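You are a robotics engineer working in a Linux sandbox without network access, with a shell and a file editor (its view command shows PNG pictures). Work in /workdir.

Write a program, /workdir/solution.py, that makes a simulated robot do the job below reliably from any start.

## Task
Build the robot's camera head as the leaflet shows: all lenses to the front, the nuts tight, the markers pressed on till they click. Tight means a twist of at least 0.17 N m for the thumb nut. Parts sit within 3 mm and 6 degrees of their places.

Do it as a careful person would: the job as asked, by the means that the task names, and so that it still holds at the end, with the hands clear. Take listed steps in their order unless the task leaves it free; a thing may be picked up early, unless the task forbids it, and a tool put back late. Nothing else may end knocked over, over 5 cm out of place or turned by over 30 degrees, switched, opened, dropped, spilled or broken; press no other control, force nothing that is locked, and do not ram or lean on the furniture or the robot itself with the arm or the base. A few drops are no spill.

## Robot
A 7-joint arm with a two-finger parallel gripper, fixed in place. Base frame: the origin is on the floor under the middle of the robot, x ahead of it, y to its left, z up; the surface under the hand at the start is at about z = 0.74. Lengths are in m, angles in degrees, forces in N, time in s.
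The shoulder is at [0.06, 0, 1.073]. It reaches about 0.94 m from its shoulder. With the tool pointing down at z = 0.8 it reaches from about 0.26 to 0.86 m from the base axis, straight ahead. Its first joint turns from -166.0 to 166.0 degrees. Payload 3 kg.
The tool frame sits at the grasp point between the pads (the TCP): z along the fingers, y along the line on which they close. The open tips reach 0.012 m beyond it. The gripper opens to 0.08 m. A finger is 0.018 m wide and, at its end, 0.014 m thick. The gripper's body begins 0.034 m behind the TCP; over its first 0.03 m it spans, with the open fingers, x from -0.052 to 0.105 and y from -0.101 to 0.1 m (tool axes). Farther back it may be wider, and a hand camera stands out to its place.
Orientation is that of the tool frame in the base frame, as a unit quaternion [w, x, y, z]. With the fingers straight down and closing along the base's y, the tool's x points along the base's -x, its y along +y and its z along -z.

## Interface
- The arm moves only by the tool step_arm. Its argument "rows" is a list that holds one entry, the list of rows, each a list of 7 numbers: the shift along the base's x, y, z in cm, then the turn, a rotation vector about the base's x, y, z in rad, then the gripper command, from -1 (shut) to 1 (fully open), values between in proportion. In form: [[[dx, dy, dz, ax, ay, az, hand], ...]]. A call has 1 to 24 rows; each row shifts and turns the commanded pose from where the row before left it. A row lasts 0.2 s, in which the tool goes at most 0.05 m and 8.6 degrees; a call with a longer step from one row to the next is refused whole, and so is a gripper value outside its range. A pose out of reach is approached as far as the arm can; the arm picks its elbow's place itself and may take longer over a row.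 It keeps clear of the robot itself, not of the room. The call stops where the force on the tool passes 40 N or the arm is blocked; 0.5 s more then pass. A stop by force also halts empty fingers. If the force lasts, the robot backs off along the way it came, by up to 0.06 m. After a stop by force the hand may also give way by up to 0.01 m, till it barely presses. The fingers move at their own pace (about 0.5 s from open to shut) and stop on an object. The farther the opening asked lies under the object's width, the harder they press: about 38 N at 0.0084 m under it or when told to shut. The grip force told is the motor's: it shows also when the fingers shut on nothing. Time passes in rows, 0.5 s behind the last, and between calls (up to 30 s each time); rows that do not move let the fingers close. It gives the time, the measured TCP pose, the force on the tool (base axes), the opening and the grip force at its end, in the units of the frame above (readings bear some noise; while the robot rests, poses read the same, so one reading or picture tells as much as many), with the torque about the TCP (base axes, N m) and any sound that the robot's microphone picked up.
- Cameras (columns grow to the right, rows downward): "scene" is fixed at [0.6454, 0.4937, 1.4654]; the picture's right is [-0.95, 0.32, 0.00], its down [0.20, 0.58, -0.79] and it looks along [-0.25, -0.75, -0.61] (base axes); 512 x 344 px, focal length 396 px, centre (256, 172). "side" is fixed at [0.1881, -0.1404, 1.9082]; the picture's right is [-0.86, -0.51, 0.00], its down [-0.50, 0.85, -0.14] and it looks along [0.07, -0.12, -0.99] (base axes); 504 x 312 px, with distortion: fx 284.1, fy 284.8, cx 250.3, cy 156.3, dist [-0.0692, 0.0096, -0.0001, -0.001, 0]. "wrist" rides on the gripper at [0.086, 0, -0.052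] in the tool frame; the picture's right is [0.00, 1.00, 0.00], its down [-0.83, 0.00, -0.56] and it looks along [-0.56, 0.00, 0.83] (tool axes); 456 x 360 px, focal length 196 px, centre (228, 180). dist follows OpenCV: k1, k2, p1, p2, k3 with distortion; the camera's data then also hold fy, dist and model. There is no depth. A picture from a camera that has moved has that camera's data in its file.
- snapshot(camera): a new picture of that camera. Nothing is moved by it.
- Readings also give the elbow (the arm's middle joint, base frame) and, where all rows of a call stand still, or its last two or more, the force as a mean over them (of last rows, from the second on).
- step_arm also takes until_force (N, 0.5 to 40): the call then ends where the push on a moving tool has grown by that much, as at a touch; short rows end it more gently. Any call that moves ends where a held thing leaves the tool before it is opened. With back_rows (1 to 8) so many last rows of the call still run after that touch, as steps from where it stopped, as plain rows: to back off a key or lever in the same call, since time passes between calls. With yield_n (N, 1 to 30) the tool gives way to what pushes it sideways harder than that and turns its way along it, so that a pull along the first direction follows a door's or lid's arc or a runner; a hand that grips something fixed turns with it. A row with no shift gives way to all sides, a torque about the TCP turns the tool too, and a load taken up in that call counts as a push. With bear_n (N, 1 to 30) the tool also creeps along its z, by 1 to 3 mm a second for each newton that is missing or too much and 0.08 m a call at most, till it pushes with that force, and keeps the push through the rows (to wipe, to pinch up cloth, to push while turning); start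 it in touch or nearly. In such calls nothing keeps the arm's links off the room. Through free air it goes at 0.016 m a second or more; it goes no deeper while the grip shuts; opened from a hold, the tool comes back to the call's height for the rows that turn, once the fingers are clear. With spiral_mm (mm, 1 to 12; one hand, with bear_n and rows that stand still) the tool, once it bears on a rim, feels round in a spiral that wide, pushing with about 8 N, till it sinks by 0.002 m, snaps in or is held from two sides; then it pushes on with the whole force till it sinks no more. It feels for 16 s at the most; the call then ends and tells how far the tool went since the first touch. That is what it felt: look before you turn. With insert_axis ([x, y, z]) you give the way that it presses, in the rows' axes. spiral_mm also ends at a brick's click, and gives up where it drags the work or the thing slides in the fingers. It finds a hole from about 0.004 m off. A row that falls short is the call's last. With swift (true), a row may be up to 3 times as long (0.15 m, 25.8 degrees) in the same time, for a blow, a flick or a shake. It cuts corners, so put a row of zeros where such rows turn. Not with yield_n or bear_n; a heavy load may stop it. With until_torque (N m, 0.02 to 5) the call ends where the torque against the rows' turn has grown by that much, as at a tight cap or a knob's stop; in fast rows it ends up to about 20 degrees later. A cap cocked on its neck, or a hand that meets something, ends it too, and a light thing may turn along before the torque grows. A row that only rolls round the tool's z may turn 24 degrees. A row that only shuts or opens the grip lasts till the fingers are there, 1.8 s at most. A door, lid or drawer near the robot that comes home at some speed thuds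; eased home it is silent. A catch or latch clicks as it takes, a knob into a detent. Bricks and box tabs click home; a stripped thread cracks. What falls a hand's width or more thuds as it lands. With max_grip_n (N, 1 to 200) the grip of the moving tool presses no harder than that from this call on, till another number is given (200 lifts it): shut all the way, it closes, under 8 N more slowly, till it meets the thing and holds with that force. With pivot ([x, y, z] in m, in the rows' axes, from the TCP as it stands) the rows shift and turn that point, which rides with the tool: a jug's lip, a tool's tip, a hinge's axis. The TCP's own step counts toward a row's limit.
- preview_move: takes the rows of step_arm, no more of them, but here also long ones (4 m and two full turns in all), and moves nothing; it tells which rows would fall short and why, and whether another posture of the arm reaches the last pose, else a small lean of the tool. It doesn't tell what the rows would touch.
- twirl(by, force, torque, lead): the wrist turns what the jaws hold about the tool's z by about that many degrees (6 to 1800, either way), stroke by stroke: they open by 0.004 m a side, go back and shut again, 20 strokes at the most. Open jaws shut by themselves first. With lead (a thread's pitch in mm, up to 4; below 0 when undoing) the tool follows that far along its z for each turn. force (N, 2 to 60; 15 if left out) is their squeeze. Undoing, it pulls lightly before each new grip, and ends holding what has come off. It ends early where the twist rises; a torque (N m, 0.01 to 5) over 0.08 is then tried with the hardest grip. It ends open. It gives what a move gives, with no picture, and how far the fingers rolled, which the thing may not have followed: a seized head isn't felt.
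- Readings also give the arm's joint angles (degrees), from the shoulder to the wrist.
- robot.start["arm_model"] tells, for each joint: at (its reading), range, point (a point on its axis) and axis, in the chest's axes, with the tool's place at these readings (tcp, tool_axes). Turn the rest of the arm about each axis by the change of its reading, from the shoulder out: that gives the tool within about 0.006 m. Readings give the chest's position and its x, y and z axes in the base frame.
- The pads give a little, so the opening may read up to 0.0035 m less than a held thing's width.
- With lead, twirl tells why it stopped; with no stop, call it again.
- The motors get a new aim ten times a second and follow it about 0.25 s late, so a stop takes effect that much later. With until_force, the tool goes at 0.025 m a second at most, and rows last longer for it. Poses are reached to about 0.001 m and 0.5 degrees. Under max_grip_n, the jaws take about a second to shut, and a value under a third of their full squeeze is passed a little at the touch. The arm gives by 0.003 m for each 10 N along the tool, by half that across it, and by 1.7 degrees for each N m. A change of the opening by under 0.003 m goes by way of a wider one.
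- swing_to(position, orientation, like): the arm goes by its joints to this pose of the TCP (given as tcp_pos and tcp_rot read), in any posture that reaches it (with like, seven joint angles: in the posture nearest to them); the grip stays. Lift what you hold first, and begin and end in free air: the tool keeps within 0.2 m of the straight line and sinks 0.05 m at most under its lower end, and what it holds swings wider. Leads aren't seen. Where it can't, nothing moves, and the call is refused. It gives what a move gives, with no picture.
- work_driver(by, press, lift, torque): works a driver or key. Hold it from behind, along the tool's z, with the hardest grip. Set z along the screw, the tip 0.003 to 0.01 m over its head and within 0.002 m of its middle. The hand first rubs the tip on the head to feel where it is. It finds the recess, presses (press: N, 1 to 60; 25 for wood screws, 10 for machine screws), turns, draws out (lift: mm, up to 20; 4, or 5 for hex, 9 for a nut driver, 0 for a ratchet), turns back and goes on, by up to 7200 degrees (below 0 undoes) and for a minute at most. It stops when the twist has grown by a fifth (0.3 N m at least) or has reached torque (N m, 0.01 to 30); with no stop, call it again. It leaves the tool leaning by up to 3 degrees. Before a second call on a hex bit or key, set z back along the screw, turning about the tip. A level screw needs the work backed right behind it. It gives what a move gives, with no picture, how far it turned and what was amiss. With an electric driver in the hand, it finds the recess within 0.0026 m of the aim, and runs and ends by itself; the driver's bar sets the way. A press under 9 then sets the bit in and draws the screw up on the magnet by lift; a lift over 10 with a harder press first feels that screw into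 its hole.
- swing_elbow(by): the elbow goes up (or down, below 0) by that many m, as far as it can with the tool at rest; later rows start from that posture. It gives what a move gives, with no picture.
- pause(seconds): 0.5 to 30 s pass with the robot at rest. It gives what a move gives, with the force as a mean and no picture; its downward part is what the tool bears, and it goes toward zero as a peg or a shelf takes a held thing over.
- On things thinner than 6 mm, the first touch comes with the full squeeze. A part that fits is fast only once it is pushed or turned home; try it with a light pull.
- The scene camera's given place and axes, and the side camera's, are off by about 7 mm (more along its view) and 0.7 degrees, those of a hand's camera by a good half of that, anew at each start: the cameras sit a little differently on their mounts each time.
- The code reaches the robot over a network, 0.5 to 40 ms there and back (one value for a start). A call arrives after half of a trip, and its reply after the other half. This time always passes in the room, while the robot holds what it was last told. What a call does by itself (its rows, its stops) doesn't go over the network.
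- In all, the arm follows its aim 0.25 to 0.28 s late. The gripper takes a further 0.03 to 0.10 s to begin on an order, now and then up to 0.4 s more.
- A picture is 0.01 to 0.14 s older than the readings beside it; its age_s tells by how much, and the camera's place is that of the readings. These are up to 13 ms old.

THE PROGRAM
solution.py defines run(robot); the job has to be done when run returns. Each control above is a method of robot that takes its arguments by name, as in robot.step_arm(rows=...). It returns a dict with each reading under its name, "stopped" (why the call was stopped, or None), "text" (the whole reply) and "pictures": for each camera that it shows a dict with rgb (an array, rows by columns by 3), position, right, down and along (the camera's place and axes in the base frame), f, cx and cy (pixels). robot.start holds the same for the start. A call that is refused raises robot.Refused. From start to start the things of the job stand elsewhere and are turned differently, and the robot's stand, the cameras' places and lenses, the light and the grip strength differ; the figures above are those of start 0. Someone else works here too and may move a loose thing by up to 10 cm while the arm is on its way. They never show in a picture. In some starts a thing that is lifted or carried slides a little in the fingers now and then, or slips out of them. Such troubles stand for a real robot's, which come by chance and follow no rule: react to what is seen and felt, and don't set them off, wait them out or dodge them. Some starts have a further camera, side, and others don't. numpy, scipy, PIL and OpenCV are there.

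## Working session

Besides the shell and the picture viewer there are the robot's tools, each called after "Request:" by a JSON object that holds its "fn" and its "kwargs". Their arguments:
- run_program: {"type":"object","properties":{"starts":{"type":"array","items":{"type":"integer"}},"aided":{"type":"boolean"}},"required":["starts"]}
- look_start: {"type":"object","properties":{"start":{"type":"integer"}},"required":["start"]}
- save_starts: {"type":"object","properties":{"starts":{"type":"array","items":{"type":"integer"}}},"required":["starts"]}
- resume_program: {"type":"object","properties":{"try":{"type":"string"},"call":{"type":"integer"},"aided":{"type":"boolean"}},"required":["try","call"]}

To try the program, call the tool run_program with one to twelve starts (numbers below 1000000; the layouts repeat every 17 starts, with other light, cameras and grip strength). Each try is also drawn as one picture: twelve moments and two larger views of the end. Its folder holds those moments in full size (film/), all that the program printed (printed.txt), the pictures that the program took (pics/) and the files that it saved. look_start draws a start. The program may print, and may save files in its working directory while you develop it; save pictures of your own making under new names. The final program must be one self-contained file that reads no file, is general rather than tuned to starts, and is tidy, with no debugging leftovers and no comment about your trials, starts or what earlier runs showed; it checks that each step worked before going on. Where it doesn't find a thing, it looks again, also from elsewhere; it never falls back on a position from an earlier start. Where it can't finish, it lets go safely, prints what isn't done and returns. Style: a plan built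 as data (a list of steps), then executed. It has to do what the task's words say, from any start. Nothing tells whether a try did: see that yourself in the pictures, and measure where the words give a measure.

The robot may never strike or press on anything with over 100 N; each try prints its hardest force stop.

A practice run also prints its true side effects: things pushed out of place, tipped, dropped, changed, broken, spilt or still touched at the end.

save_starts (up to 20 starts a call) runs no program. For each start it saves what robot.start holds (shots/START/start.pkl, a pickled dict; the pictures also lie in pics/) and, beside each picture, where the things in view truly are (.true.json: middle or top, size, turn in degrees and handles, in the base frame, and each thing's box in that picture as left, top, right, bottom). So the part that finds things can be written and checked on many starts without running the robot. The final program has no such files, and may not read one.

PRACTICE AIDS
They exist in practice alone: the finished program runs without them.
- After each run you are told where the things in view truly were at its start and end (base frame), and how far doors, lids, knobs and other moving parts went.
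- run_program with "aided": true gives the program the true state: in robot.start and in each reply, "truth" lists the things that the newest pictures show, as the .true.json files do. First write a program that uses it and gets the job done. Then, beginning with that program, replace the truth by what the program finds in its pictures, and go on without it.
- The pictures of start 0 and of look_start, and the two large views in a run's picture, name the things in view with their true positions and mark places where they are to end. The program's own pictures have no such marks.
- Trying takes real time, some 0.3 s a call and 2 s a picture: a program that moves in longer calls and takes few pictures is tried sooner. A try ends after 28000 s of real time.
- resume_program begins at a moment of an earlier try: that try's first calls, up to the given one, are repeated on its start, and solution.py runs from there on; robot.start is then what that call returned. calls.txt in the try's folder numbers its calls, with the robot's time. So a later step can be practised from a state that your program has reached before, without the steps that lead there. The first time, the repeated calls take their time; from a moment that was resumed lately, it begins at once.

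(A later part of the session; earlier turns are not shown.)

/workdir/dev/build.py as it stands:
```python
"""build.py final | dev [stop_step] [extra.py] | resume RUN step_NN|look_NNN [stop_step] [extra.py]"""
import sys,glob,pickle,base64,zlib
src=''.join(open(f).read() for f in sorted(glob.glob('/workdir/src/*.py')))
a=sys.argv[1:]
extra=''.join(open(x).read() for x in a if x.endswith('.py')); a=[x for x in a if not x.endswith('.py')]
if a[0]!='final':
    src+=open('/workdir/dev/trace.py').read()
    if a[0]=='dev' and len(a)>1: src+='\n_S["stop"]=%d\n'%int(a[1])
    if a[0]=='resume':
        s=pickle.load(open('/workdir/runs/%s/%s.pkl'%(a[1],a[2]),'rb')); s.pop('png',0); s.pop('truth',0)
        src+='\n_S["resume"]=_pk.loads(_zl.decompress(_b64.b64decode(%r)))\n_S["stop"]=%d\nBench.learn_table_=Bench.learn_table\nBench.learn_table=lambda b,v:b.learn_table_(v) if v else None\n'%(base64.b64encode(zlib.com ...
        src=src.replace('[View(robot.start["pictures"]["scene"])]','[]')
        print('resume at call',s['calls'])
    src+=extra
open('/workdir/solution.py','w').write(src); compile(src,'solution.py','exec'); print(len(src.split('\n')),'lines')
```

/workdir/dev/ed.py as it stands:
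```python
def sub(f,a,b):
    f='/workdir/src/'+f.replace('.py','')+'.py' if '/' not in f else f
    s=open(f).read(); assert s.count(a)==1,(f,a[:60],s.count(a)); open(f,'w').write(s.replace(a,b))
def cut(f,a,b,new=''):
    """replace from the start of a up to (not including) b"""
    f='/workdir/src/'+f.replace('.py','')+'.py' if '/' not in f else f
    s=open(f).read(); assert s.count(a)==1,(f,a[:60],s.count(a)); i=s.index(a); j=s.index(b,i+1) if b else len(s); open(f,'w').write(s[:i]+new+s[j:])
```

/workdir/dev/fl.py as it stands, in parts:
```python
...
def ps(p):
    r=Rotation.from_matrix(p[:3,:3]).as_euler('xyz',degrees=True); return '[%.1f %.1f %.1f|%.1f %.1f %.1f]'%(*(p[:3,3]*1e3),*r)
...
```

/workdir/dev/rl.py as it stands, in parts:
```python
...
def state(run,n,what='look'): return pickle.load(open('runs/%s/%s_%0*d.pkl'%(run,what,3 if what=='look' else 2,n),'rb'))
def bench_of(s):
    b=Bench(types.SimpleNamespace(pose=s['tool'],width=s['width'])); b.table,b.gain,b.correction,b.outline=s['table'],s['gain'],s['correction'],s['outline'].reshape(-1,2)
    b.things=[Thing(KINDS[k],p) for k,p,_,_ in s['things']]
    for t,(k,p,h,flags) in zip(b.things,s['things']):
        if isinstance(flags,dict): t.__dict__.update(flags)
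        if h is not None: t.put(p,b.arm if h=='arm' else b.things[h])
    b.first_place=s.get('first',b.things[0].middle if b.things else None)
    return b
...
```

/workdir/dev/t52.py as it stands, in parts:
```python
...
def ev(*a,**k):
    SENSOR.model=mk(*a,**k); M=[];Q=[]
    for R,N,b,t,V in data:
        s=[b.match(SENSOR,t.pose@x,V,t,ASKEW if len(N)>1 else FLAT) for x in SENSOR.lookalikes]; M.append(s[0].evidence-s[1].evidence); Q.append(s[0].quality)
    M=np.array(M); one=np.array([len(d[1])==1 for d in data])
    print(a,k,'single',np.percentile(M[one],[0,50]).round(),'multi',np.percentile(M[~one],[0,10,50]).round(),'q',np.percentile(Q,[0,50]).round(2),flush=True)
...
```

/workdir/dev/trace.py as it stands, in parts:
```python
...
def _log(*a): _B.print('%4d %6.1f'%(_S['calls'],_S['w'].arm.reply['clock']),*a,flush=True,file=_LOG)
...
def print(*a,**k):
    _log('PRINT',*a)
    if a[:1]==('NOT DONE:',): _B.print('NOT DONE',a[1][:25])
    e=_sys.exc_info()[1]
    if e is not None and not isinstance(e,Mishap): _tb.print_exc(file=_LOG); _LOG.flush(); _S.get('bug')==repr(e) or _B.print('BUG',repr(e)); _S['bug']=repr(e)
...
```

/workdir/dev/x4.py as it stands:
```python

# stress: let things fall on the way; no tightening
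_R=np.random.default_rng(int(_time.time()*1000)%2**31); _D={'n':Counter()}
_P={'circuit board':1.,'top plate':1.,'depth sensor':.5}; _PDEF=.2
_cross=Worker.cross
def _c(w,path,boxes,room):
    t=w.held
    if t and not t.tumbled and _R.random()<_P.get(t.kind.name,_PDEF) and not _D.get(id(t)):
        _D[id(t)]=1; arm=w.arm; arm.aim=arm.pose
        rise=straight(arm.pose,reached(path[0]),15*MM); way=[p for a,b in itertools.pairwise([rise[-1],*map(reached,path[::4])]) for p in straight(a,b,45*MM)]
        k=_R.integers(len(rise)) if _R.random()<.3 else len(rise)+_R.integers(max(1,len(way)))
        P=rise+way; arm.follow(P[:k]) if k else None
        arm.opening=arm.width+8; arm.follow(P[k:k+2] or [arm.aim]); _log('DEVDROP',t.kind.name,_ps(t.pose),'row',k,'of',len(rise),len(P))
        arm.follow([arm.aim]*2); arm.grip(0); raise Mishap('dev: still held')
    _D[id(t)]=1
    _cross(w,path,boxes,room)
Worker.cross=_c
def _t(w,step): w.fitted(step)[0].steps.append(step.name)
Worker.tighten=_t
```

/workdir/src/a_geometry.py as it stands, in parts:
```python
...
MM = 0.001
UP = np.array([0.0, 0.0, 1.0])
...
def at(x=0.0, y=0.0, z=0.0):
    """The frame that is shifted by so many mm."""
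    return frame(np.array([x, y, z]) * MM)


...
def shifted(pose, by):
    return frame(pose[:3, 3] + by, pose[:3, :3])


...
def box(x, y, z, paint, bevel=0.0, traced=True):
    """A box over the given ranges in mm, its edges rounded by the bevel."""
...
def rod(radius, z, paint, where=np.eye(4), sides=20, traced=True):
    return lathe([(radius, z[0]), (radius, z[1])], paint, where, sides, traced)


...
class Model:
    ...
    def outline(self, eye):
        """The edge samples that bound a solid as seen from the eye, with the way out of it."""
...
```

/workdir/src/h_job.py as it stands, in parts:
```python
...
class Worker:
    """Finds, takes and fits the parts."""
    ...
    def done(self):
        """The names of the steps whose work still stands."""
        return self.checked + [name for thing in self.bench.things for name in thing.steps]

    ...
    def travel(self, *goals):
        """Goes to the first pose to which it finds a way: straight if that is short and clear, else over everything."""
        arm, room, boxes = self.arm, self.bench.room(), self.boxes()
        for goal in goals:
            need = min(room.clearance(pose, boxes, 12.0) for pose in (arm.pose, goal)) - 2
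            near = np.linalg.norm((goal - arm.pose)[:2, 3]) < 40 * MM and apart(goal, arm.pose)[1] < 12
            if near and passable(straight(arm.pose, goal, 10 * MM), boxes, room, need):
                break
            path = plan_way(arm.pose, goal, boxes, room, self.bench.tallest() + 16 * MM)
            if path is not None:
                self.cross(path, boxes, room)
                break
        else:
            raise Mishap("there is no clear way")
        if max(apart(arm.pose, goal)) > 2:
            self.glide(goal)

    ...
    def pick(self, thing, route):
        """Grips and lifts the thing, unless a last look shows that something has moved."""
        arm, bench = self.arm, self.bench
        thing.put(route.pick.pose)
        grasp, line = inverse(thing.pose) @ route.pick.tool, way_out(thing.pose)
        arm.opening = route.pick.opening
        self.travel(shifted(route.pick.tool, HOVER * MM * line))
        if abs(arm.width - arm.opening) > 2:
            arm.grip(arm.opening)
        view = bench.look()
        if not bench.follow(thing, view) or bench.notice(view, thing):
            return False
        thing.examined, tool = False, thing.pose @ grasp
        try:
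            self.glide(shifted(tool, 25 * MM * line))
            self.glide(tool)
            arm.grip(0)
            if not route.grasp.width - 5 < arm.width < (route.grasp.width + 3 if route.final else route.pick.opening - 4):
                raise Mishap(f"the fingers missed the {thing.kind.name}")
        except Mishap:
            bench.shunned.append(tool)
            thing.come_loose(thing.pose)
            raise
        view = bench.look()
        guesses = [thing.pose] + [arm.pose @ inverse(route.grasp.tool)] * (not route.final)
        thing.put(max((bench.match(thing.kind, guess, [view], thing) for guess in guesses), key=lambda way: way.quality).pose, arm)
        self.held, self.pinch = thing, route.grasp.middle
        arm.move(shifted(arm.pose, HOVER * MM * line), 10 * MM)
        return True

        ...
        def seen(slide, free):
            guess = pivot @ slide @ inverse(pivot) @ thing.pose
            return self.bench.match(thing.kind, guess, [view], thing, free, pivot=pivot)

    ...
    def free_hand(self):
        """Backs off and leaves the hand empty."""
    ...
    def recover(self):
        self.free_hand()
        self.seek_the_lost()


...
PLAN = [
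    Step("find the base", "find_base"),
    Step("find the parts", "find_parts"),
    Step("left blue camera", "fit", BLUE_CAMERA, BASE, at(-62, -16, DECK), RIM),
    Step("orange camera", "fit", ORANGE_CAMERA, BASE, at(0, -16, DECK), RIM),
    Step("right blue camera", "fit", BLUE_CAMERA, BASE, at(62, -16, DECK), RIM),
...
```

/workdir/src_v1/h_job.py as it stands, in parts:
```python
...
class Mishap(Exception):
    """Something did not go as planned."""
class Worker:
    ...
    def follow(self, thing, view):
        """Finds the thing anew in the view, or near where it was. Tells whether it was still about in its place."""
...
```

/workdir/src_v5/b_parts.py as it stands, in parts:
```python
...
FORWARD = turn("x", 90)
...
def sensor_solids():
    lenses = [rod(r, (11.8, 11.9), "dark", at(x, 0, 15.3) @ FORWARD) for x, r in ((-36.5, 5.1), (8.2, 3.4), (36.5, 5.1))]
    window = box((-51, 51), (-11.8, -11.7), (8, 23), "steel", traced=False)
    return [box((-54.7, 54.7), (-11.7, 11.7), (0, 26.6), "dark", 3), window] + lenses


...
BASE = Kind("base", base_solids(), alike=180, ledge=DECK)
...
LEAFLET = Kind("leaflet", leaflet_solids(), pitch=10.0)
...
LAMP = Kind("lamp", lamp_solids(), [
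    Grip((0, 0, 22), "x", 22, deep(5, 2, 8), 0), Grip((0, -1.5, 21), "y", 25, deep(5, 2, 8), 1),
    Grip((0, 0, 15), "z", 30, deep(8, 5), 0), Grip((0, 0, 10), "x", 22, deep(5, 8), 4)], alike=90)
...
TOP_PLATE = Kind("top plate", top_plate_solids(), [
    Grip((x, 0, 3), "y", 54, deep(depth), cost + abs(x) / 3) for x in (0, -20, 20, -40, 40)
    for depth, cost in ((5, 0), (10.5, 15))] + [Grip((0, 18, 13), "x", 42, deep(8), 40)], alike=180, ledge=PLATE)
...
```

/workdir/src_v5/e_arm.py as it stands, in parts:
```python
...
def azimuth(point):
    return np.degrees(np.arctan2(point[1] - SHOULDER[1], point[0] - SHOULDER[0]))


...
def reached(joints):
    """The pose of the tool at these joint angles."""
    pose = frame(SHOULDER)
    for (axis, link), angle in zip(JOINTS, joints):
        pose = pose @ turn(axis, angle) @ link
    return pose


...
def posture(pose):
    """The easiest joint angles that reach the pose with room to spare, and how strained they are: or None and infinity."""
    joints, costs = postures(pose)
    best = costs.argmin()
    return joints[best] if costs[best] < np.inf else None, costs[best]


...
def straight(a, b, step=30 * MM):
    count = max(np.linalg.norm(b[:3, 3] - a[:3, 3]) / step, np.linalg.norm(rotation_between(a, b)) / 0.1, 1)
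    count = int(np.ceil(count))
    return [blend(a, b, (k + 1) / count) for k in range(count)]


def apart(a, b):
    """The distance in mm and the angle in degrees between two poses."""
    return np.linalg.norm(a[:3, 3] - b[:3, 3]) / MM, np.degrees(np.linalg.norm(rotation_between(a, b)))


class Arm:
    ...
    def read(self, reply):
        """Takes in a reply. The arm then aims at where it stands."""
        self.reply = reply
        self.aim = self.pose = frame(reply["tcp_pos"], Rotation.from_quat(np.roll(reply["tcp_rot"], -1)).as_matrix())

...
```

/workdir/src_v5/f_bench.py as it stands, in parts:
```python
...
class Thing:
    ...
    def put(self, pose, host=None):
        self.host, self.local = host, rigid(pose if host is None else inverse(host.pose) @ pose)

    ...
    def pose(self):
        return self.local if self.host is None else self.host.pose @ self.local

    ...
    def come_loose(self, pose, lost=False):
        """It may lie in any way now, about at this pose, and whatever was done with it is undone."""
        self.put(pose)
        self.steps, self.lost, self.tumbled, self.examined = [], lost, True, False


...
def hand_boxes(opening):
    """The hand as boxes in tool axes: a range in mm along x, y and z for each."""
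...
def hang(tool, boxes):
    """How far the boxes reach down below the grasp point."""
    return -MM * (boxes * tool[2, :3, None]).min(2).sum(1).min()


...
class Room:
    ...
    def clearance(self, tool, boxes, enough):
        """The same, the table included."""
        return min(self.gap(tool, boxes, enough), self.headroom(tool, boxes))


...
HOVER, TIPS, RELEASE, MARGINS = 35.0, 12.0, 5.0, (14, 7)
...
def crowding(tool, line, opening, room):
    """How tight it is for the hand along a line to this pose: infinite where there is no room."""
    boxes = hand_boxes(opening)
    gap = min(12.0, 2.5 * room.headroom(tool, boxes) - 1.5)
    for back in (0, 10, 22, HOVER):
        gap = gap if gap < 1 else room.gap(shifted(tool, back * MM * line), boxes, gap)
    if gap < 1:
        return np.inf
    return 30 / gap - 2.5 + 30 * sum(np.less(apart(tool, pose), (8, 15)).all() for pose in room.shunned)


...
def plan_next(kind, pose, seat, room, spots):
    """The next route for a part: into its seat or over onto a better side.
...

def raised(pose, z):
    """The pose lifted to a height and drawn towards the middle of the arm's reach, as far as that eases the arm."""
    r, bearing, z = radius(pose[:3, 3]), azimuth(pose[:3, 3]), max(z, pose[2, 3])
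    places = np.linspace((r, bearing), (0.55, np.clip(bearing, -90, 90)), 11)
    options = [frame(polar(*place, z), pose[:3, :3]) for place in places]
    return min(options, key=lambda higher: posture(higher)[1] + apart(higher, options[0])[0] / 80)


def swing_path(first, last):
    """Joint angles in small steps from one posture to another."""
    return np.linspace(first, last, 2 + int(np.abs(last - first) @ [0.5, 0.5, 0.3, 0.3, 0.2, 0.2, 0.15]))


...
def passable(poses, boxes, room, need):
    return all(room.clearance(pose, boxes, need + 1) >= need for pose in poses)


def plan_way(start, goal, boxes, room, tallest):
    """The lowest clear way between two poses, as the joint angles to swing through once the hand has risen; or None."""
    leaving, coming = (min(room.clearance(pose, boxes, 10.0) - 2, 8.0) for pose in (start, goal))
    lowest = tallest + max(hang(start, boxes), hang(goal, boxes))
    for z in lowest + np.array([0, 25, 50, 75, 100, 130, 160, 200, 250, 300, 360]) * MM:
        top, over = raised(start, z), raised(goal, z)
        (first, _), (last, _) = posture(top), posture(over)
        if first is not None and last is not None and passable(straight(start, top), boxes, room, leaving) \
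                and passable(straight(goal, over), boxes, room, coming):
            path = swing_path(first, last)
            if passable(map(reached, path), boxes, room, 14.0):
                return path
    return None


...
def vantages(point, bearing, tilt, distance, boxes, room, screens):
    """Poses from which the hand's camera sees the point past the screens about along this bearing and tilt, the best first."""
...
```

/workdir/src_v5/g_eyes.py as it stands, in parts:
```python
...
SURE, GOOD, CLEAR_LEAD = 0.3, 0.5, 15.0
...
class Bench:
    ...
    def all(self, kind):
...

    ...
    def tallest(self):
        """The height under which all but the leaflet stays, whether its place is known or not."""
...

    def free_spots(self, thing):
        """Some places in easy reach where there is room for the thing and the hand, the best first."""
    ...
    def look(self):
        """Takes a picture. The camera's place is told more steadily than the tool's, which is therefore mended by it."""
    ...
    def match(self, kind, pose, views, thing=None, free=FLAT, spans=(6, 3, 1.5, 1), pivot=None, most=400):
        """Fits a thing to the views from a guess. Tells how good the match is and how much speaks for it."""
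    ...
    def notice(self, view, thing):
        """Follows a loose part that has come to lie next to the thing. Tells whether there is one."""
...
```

```bash
cd /workdir; cat > dev/t53.py <<'EOF'
__name__='x'
exec(open('dev/t52.py').read())
data=data[::2]
for k in (dict(),dict(wx=50),dict(wx=52),dict(wz=(7,23)),dict(wz=(9,23)),dict(wz=(8,22)),dict(wz=(8,23.6)),dict(lz=15.8)): ev(.4,.1,True,**k)
EOF
timeout 560 python dev/t53.py; cat > dev/t54.py <<'EOF'
exec(open('dev/fl.py').read())
st=state('032_start108',30,'step'); st=state('032_start108',107); b=bench_of(st); plate,=b.all(TOP_PLATE); t=[x for x in b.all(LAMP) if not x.seated][0]
r=plan_next(LAMP,t.pose,plate.pose@PLAN[30].seat,b.room(t),b.free_spots(t)); goal=shifted(r.pick.tool,HOVER*MM*UP); print(ps(st['tool']),ps(goal),ps(b.all(LEAFLET)[0].pose))
room,boxes=b.room(),hand_boxes(80); start=st['tool']
for boxes in (hand_boxes(80),hand_boxes(39)):
  leaving, coming = (min(room.clearance(pose, boxes, 10.0) - 2, 8.0) for pose in (start, goal)); print(leaving,coming)
  lowest = b.tallest()+.016 + max(hang(start, boxes), hang(goal, boxes))
  for z in lowest + np.array([0, 25, 50, 75, 100, 130, 160, 200, 250, 300, 360]) * MM:
        top, over = raised(start, z), raised(goal, z)
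        (first, _), (last, _) = posture(top), posture(over)
        c=lambda P:round(min(room.clearance(p,boxes,30) for p in P),1)
        print(round(z,3),first is not None,last is not None,c(straight(start,top)),c(straight(goal,over)),first is not None and last is not None and c(map(reached,swing_path(first,last))),ps(over))
EOF
python dev/t54.py
```

```text
(0.4, 0.1, True) {} single [147. 206.] multi [137. 170. 253.] q [0.69 0.79]
(0.4, 0.1, True) {'wx': 50} single [147. 202.] multi [137. 181. 254.] q [0.7  0.79]
(0.4, 0.1, True) {'wx': 52} single [152. 183.] multi [128. 175. 252.] q [0.69 0.78]
(0.4, 0.1, True) {'wz': (7, 23)} single [146. 185.] multi [139. 189. 250.] q [0.67 0.77]
(0.4, 0.1, True) {'wz': (9, 23)} single [136. 160.] multi [160. 176. 243.] q [0.7 0.8]
(0.4, 0.1, True) {'wz': (8, 22)} single [146. 190.] multi [150. 152. 250.] q [0.68 0.8 ]
(0.4, 0.1, True) {'wz': (8, 23.6)} single [148. 173.] multi [150. 164. 244.] q [0.67 0.8 ]
(0.4, 0.1, True) {'lz': 15.8} single [148. 203.] multi [131. 168. 248.] q [0.7  0.79]
[760.1 393.3 863.3|-179.9 -0.1 -86.3] [760.7 372.0 801.3|180.0 6.0 163.8] [695.7 588.8 740.3|0.0 0.0 -58.2]
8.0 8.0
0.935 True True 30 7.8 30 [760.7 372.0 935.0|180.0 6.0 163.8]
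0.96 True True 30 7.8 30 [760.7 372.0 960.0|180.0 6.0 163.8]
0.985 True True 30 7.8 30 [760.7 372.0 985.0|180.0 6.0 163.8]
1.01 True True 30 8.1 30 [760.7 372.0 1010.0|180.0 6.0 163.8]
1.035 True True 30 8.0 30 [760.7 372.0 1035.0|180.0 6.0 163.8]
1.065 True True 30 8.0 30 [760.7 372.0 1065.0|180.0 6.0 163.8]
1.095 True True 30 7.8 30 [739.3 360.6 1095.0|180.0 6.0 163.8]
1.135 True True 30 7.7 30 [739.3 360.6 1135.0|180.0 6.0 163.8]
1.185 True True 30 7.9 30 [717.8 349.2 1185.0|180.0 6.0 163.8]
1.235 True True 30 8.1 30 [696.3 337.7 1235.0|180.0 6.0 163.8]
1.295 True True 30 8.5 30 [653.3 314.9 1295.0|180.0 6.0 163.8]
8.0 8.0
0.935 True True 30 7.8 30 [760.7 372.0 935.0|180.0 6.0 163.8]
0.96 True True 30 7.8 30 [760.7 372.0 960.0|180.0 6.0 163.8]
0.985 True True 30 7.8 30 [760.7 372.0 985.0|180.0 6.0 163.8]
1.01 True True 30 8.1 30 [760.7 372.0 1010.0|180.0 6.0 163.8]
1.035 True True 30 8.0 30 [760.7 372.0 1035.0|180.0 6.0 163.8]
1.065 True True 30 8.0 30 [760.7 372.0 1065.0|180.0 6.0 163.8]
1.095 True True 30 7.8 30 [739.3 360.6 1095.0|180.0 6.0 163.8]
1.135 True True 30 7.7 30 [739.3 360.6 1135.0|180.0 6.0 163.8]
1.185 True True 30 7.9 30 [717.8 349.2 1185.0|180.0 6.0 163.8]
1.235 True True 30 8.1 30 [696.3 337.7 1235.0|180.0 6.0 163.8]
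1.295 True True 30 8.5 30 [653.3 314.9 1295.0|180.0 6.0 163.8]
```

```bash
cd /workdir; cat > /tmp/e6.py <<'EOF'
exec(open('dev/ed.py').read())
sub('src/b_parts.py','''    lenses = [rod(r, (11.8, 11.9), "dark", at(x, 0, 15.3) @ FORWARD) for x, r in ((-36.5, 5.1), (8.2, 3.4), (36.5, 5.1))]
    window = box((-51, 51), (-11.8, -11.7), (8, 23), "steel", traced=False)
''','''    lenses = [rod(r, (12.1, 12.2), "dark", at(x, 0, 15.5) @ FORWARD) for x, r in ((-36.5, 5.1), (8.2, 3.4), (36.5, 5.1))]
    window = box((-50.5, 50.5), (-12.1, -11.7), (8, 23), "steel")
''')
sub('src/f_bench.py','''    leaving, coming = (min(room.clearance(pose, boxes, 10.0) - 2, 8.0) for pose in (start, goal))
    lowest = tallest + max(hang(start, boxes), hang(goal, boxes))
    for z in lowest + np.array([0, 25, 50, 75, 100, 130, 160, 200, 250, 300, 360]) * MM:
''','''    lowest = tallest + max(hang(start, boxes), hang(goal, boxes))
    for wanted, z in itertools.product((8.0, 3.0), lowest + np.array([0, 25, 50, 75, 100, 130, 160, 200, 250, 300, 360]) * MM):
        leaving, coming = (min(room.clearance(pose, boxes, 10.0) - 2, wanted) for pose in (start, goal))
''')
sub('src/f_bench.py','''    return 30 / gap - 2.5 + 30 * sum(np.less(apart(tool, pose), (8, 15)).all() for pose in room.shunned)
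''','''    failures = [pose for pose in room.shunned if np.linalg.norm((pose - tool)[:2, 3]) < 8 * MM and apart(tool, pose)[1] < 20]
    return 30 / gap - 2.5 + 30 * len(failures)
''')
sub('src/h_job.py','''        else:
            raise Mishap("there is no clear way")
''','''        else:
            self.bench.shunned += goals[:1]
            raise Mishap("there is no clear way")
''')
sub('src/h_job.py','''        view = bench.look()
        if not bench.follow(thing, view) or bench.notice(view, thing):
            return False
        thing.examined, tool = False, thing.pose @ grasp
        try:
''','''        view = bench.look()
        try:
            if not bench.follow(thing, view) or bench.notice(view, thing):
                return False
            thing.examined, tool = False, thing.pose @ grasp
''')
sub('src/h_job.py','''            bench.shunned.append(tool)
            thing.come_loose(thing.pose)
            raise
''','''            bench.shunned.append(thing.pose @ grasp)
            if not thing.lost:
                thing.come_loose(thing.pose)
            raise
''')
sub('src/h_job.py','''        thing.put(max((bench.match(thing.kind, guess, [view], thing) for guess in guesses), key=lambda way: way.quality).pose, arm)
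''','''        seen = max((bench.match(thing.kind, guess, [view], thing) for guess in guesses), key=lambda way: way.quality)
        thing.put(seen.pose if seen.quality > SURE else guesses[-1], arm)
''')
EOF
python /tmp/e6.py; cat > dev/t55.py <<'EOF'
exec(open('dev/fl.py').read())
n=max(n for n in range(1,14) if state('032_start112',n)['calls']<=22); st=state('032_start112',n); b=bench_of(state('032_start112',1,'step')); b.table=.74
s2=state('032_start112',2,'step'); b=bench_of(s2); b.things=[t for t in b.things if t.kind in(LEAFLET,BASE)]; b.outline=state('032_start112',n+1)['outline']
print(n,ps(st['tool']),[(t.kind.name,ps(t.pose)) for t in bench_of(state('032_start112',n+1)).things],b.outline.round(2).tolist())
b=bench_of(state('032_start112',n+1)); base,=b.all(BASE); room,boxes=b.room(),hand_boxes(80); print(room.clearance(st['tool'],boxes,50))
G=list(itertools.islice(vantages(base.middle,azimuth(base.middle)-60,48,200,boxes,room,()),12)); print(len(G),[plan_way(st['tool'],g,boxes,room,b.tallest()+.016) is not None for g in G])
EOF
python dev/t55.py; grep -A14 "^ 215 " runs/032_start116/log.txt | cut -c1-220
```

```text
11 [673.5 87.1 1050.0|179.8 -15.1 -171.8] [('leaflet', '[462.1 547.0 740.0|0.0 0.0 -46.0]'), ('base', '[323.0 421.7 740.0|0.0 0.0 28.9]')] [[1.1200000047683716, 0.30000001192092896], [1.0199999809265137, 0.5400000214576721], [0.9100000262260437, 0.6600000262260437], [0.5899999737739563, 0.9599999785423279], [0.38999998569488525, 1.0499999523162842], [0.20999999344348907, 1.090000033378601], [0.03999999910593033, 1.100000023841858], [-0.05999999865889549, 1.0], [-0.3100000023841858, 0.7400000095367432], [-0.30000001192092896, 0.7200000286102295], [0.6100000143051147, -0.20000000298023224], [0.6800000071525574, -0.14000000059604645]]
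2.200967547832761
12 [False, False, False, False, False, False, False, False, False, False, False, False]
 215  435.2   ways spacer [60, 61, 62] 2.5s q 0.85 e 211 r1 [506.3 641.1 747.3|-89.8 42.6 163.3] d [0.2 0.2 41.9|179.9 0.2 -42.6] | next [(-103, 0), (-214, 1)]
 215  435.2   review lost: []
 215  435.2 STEP 7 back left spacer
 215  435.2   DETOUR spacer cost 74 31.6s lean 13/0 w 42 to r1
 219  475.8   match spacer [63] q 0.82 e 71 d [0.0 -0.0 0.4|0.3 0.1 0.0]
 221  476.9   CALL step_arm {'until_force': 8} | stopped in row 1: TOUCH F [-0.2, -1.1, 1.5] T [0.06, 0.01, 0.04] z 762.2 w 46.8
 221  478.7 MISHAP the hand met something on its way
 221  478.7 PRINT setback at back left spacer: the hand met something on its way
 222  480.4 STEP 7 back left spacer
 226  486.1   ways spacer [64] 0.1s q 0.88 e 100 r1 [495.3 601.2 744.4|86.4 0.1 164.8] d [3.2 -0.4 0.2|-3.7 1.9 102.6] | next [(-73, 0), (-96, 1)]
 230  491.9   ways spacer [64, 65] 1.1s q 0.86 e 154 r1 [494.0 601.2 746.8|89.8 -0.0 163.1] d [1.3 2.4 -0.1|3.4 -1.8 -0.0] | next [(-98, 0), (-157, 1)]
 234  498.7   ways spacer [64, 65, 66] 1.6s q 0.85 e 213 r1 [493.8 601.1 747.2|90.0 0.0 163.2] d [0.1 0.4 -0.2|0.2 0.1 -0.0] | next [(-105, 0), (-216, 1)]
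 234  498.7   review lost: []
 234  498.7   DETOUR spacer cost 74 26.7s lean 0/0 w 15 to r1
 238  536.6   match spacer [67] q 0.83 e 64 d [-0.3 0.0 -0.2|-0.0 -0.3 0.0]
 242  540.1   match spacer [68] q 0.33 e -11 d [-11.4 0.0 -2.7|-0.0 16.1 -0.0]
 242  540.1   match spacer [68] q 0.60 e 17 d [2.1 0.0 -3.8|0.0 -2.1 -0.0]
 243  541.5   picked spacer w 12.8 local [-42.8 2.1 9.0|90.0 0.0 87.9]
```

```bash
cd /workdir; cat > /tmp/e7.py <<'EOF'
exec(open('dev/ed.py').read())
sub('src/f_bench.py','''def raised(pose, z):
    """The pose lifted to a height and drawn towards the middle of the arm's reach, as far as that eases the arm."""
''','''def raised(pose, z, boxes, room):
    """The pose lifted to a height and drawn towards the middle of the arm's reach, as far as that gives ease or room."""
''')
sub('src/f_bench.py','''    return min(options, key=lambda higher: posture(higher)[1] + apart(higher, options[0])[0] / 80)
''','''    return min(options, key=lambda higher: posture(higher)[1] + apart(higher, options[0])[0] / 80
               + 3 * (not passable([higher], boxes, room, 14.0)))
''')
sub('src/f_bench.py','raised(start, z), raised(goal, z)','raised(start, z, boxes, room), raised(goal, z, boxes, room)')
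EOF
python /tmp/e7.py; python dev/t55.py | tail -1; cat > dev/t56.py <<'EOF'
exec(open('dev/fl.py').read())
st=state('032_start108',107); b=bench_of(st); plate,=b.all(TOP_PLATE); t=[x for x in b.all(LAMP) if not x.seated][0]
r=plan_next(LAMP,t.pose,plate.pose@PLAN[30].seat,b.room(t),b.free_spots(t)); goal=shifted(r.pick.tool,HOVER*MM*UP)
room,boxes=b.room(),hand_boxes(80); t0=time.process_time(); p=plan_way(st['tool'],goal,boxes,room,b.tallest()+.016); print(ps(reached(p[0])),ps(reached(p[-1])),time.process_time()-t0)
b.shunned.append(goal); r=plan_next(LAMP,t.pose,plate.pose@PLAN[30].seat,b.room(t),b.free_spots(t)); print(r.cost,r.final,ps(r.pick.tool),ps(goal))
EOF
python dev/t56.py; sed -n '/^ 519 /,/^ 54[0-9] /p' runs/032_start103/log.txt | cut -c1-220 | head -14; grep -h "heard" runs/032_*/log.txt | cut -c14-70 | sed 's/stopped.*//' | sort | uniq -c
```

```text
12 [True, True, True, True, True, True, True, True, True, True, True, True]
[738.0 380.9 1010.0|-179.9 -0.1 -86.3] [760.7 372.0 1010.0|180.0 6.0 163.8] 0.11798368700000061
15.409847369234056 True [760.7 372.0 766.3|180.0 -6.0 -16.2] [760.7 372.0 801.3|180.0 6.0 163.8]
     15  CALL step_arm {'bear_n': 5, 'spiral_mm': 3} | the tool w
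      5  CALL step_arm {'until_force': 2} | heard: snap 
     28  CALL step_arm {'until_force': 3} | heard: snap 
      2  CALL swing_to {} | heard: thud 
      1  CALL swing_to {} | heard: thud F [0.3, -0.7, 1.1] T [-0.
```

```bash
cd /workdir; python - <<'EOF'
s=open('dev/x4.py').read()
s=s.replace("_P={'circuit board':1.,'top plate':1.,'depth sensor':.5}; _PDEF=.2","_P={'circuit board':.5,'top plate':.6,'depth sensor':.6,'thumb nut':.2,'short marker':.25,'long marker':.25,'lamp':.3}; _PDEF=0")
s+='''
def _run(robot):
    worker, setbacks, troubled = Worker(robot), Counter(), False
    def open_steps(): return [step for step in PLAN if step.name not in worker.done()]
    while open_steps():
        step = open_steps()[0]
        try:
            if troubled: worker.recover()
            getattr(worker, step.action)(step); troubled = False; print("done:", step.name)
        except Exception as mishap:
            troubled = True; setbacks[step.name] += 1; print(f"setback at {step.name}: {mishap}")
            if setbacks[step.name]>=5 or 'nowhere' in str(mishap) and setbacks[step.name]>=3:
                _B.print('GAVE UP',step.name,'|',mishap); _log('GAVE UP',step.name)
                if step.kind is TOP_PLATE or step.action=='inspect' or setbacks[step.name]>7: break
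                i=PLAN.index(step); worker.checked+=[step.name]+[PLAN[i+1].name]*(PLAN[i+1].action in('tighten','press'))+['check the lower deck','check the upper deck']
                with contextlib.suppress(Exception): worker.free_hand()
                worker.bench.things=[t for t in worker.bench.things if not((t.lost or t.tumbled) and not t.seated and not t.kind.big and t is not worker.held)]
'''
open('dev/x4.py','w').write(s)
EOF
python dev/build.py dev 99 dev/x4.py
```

```text
2466 lines
```

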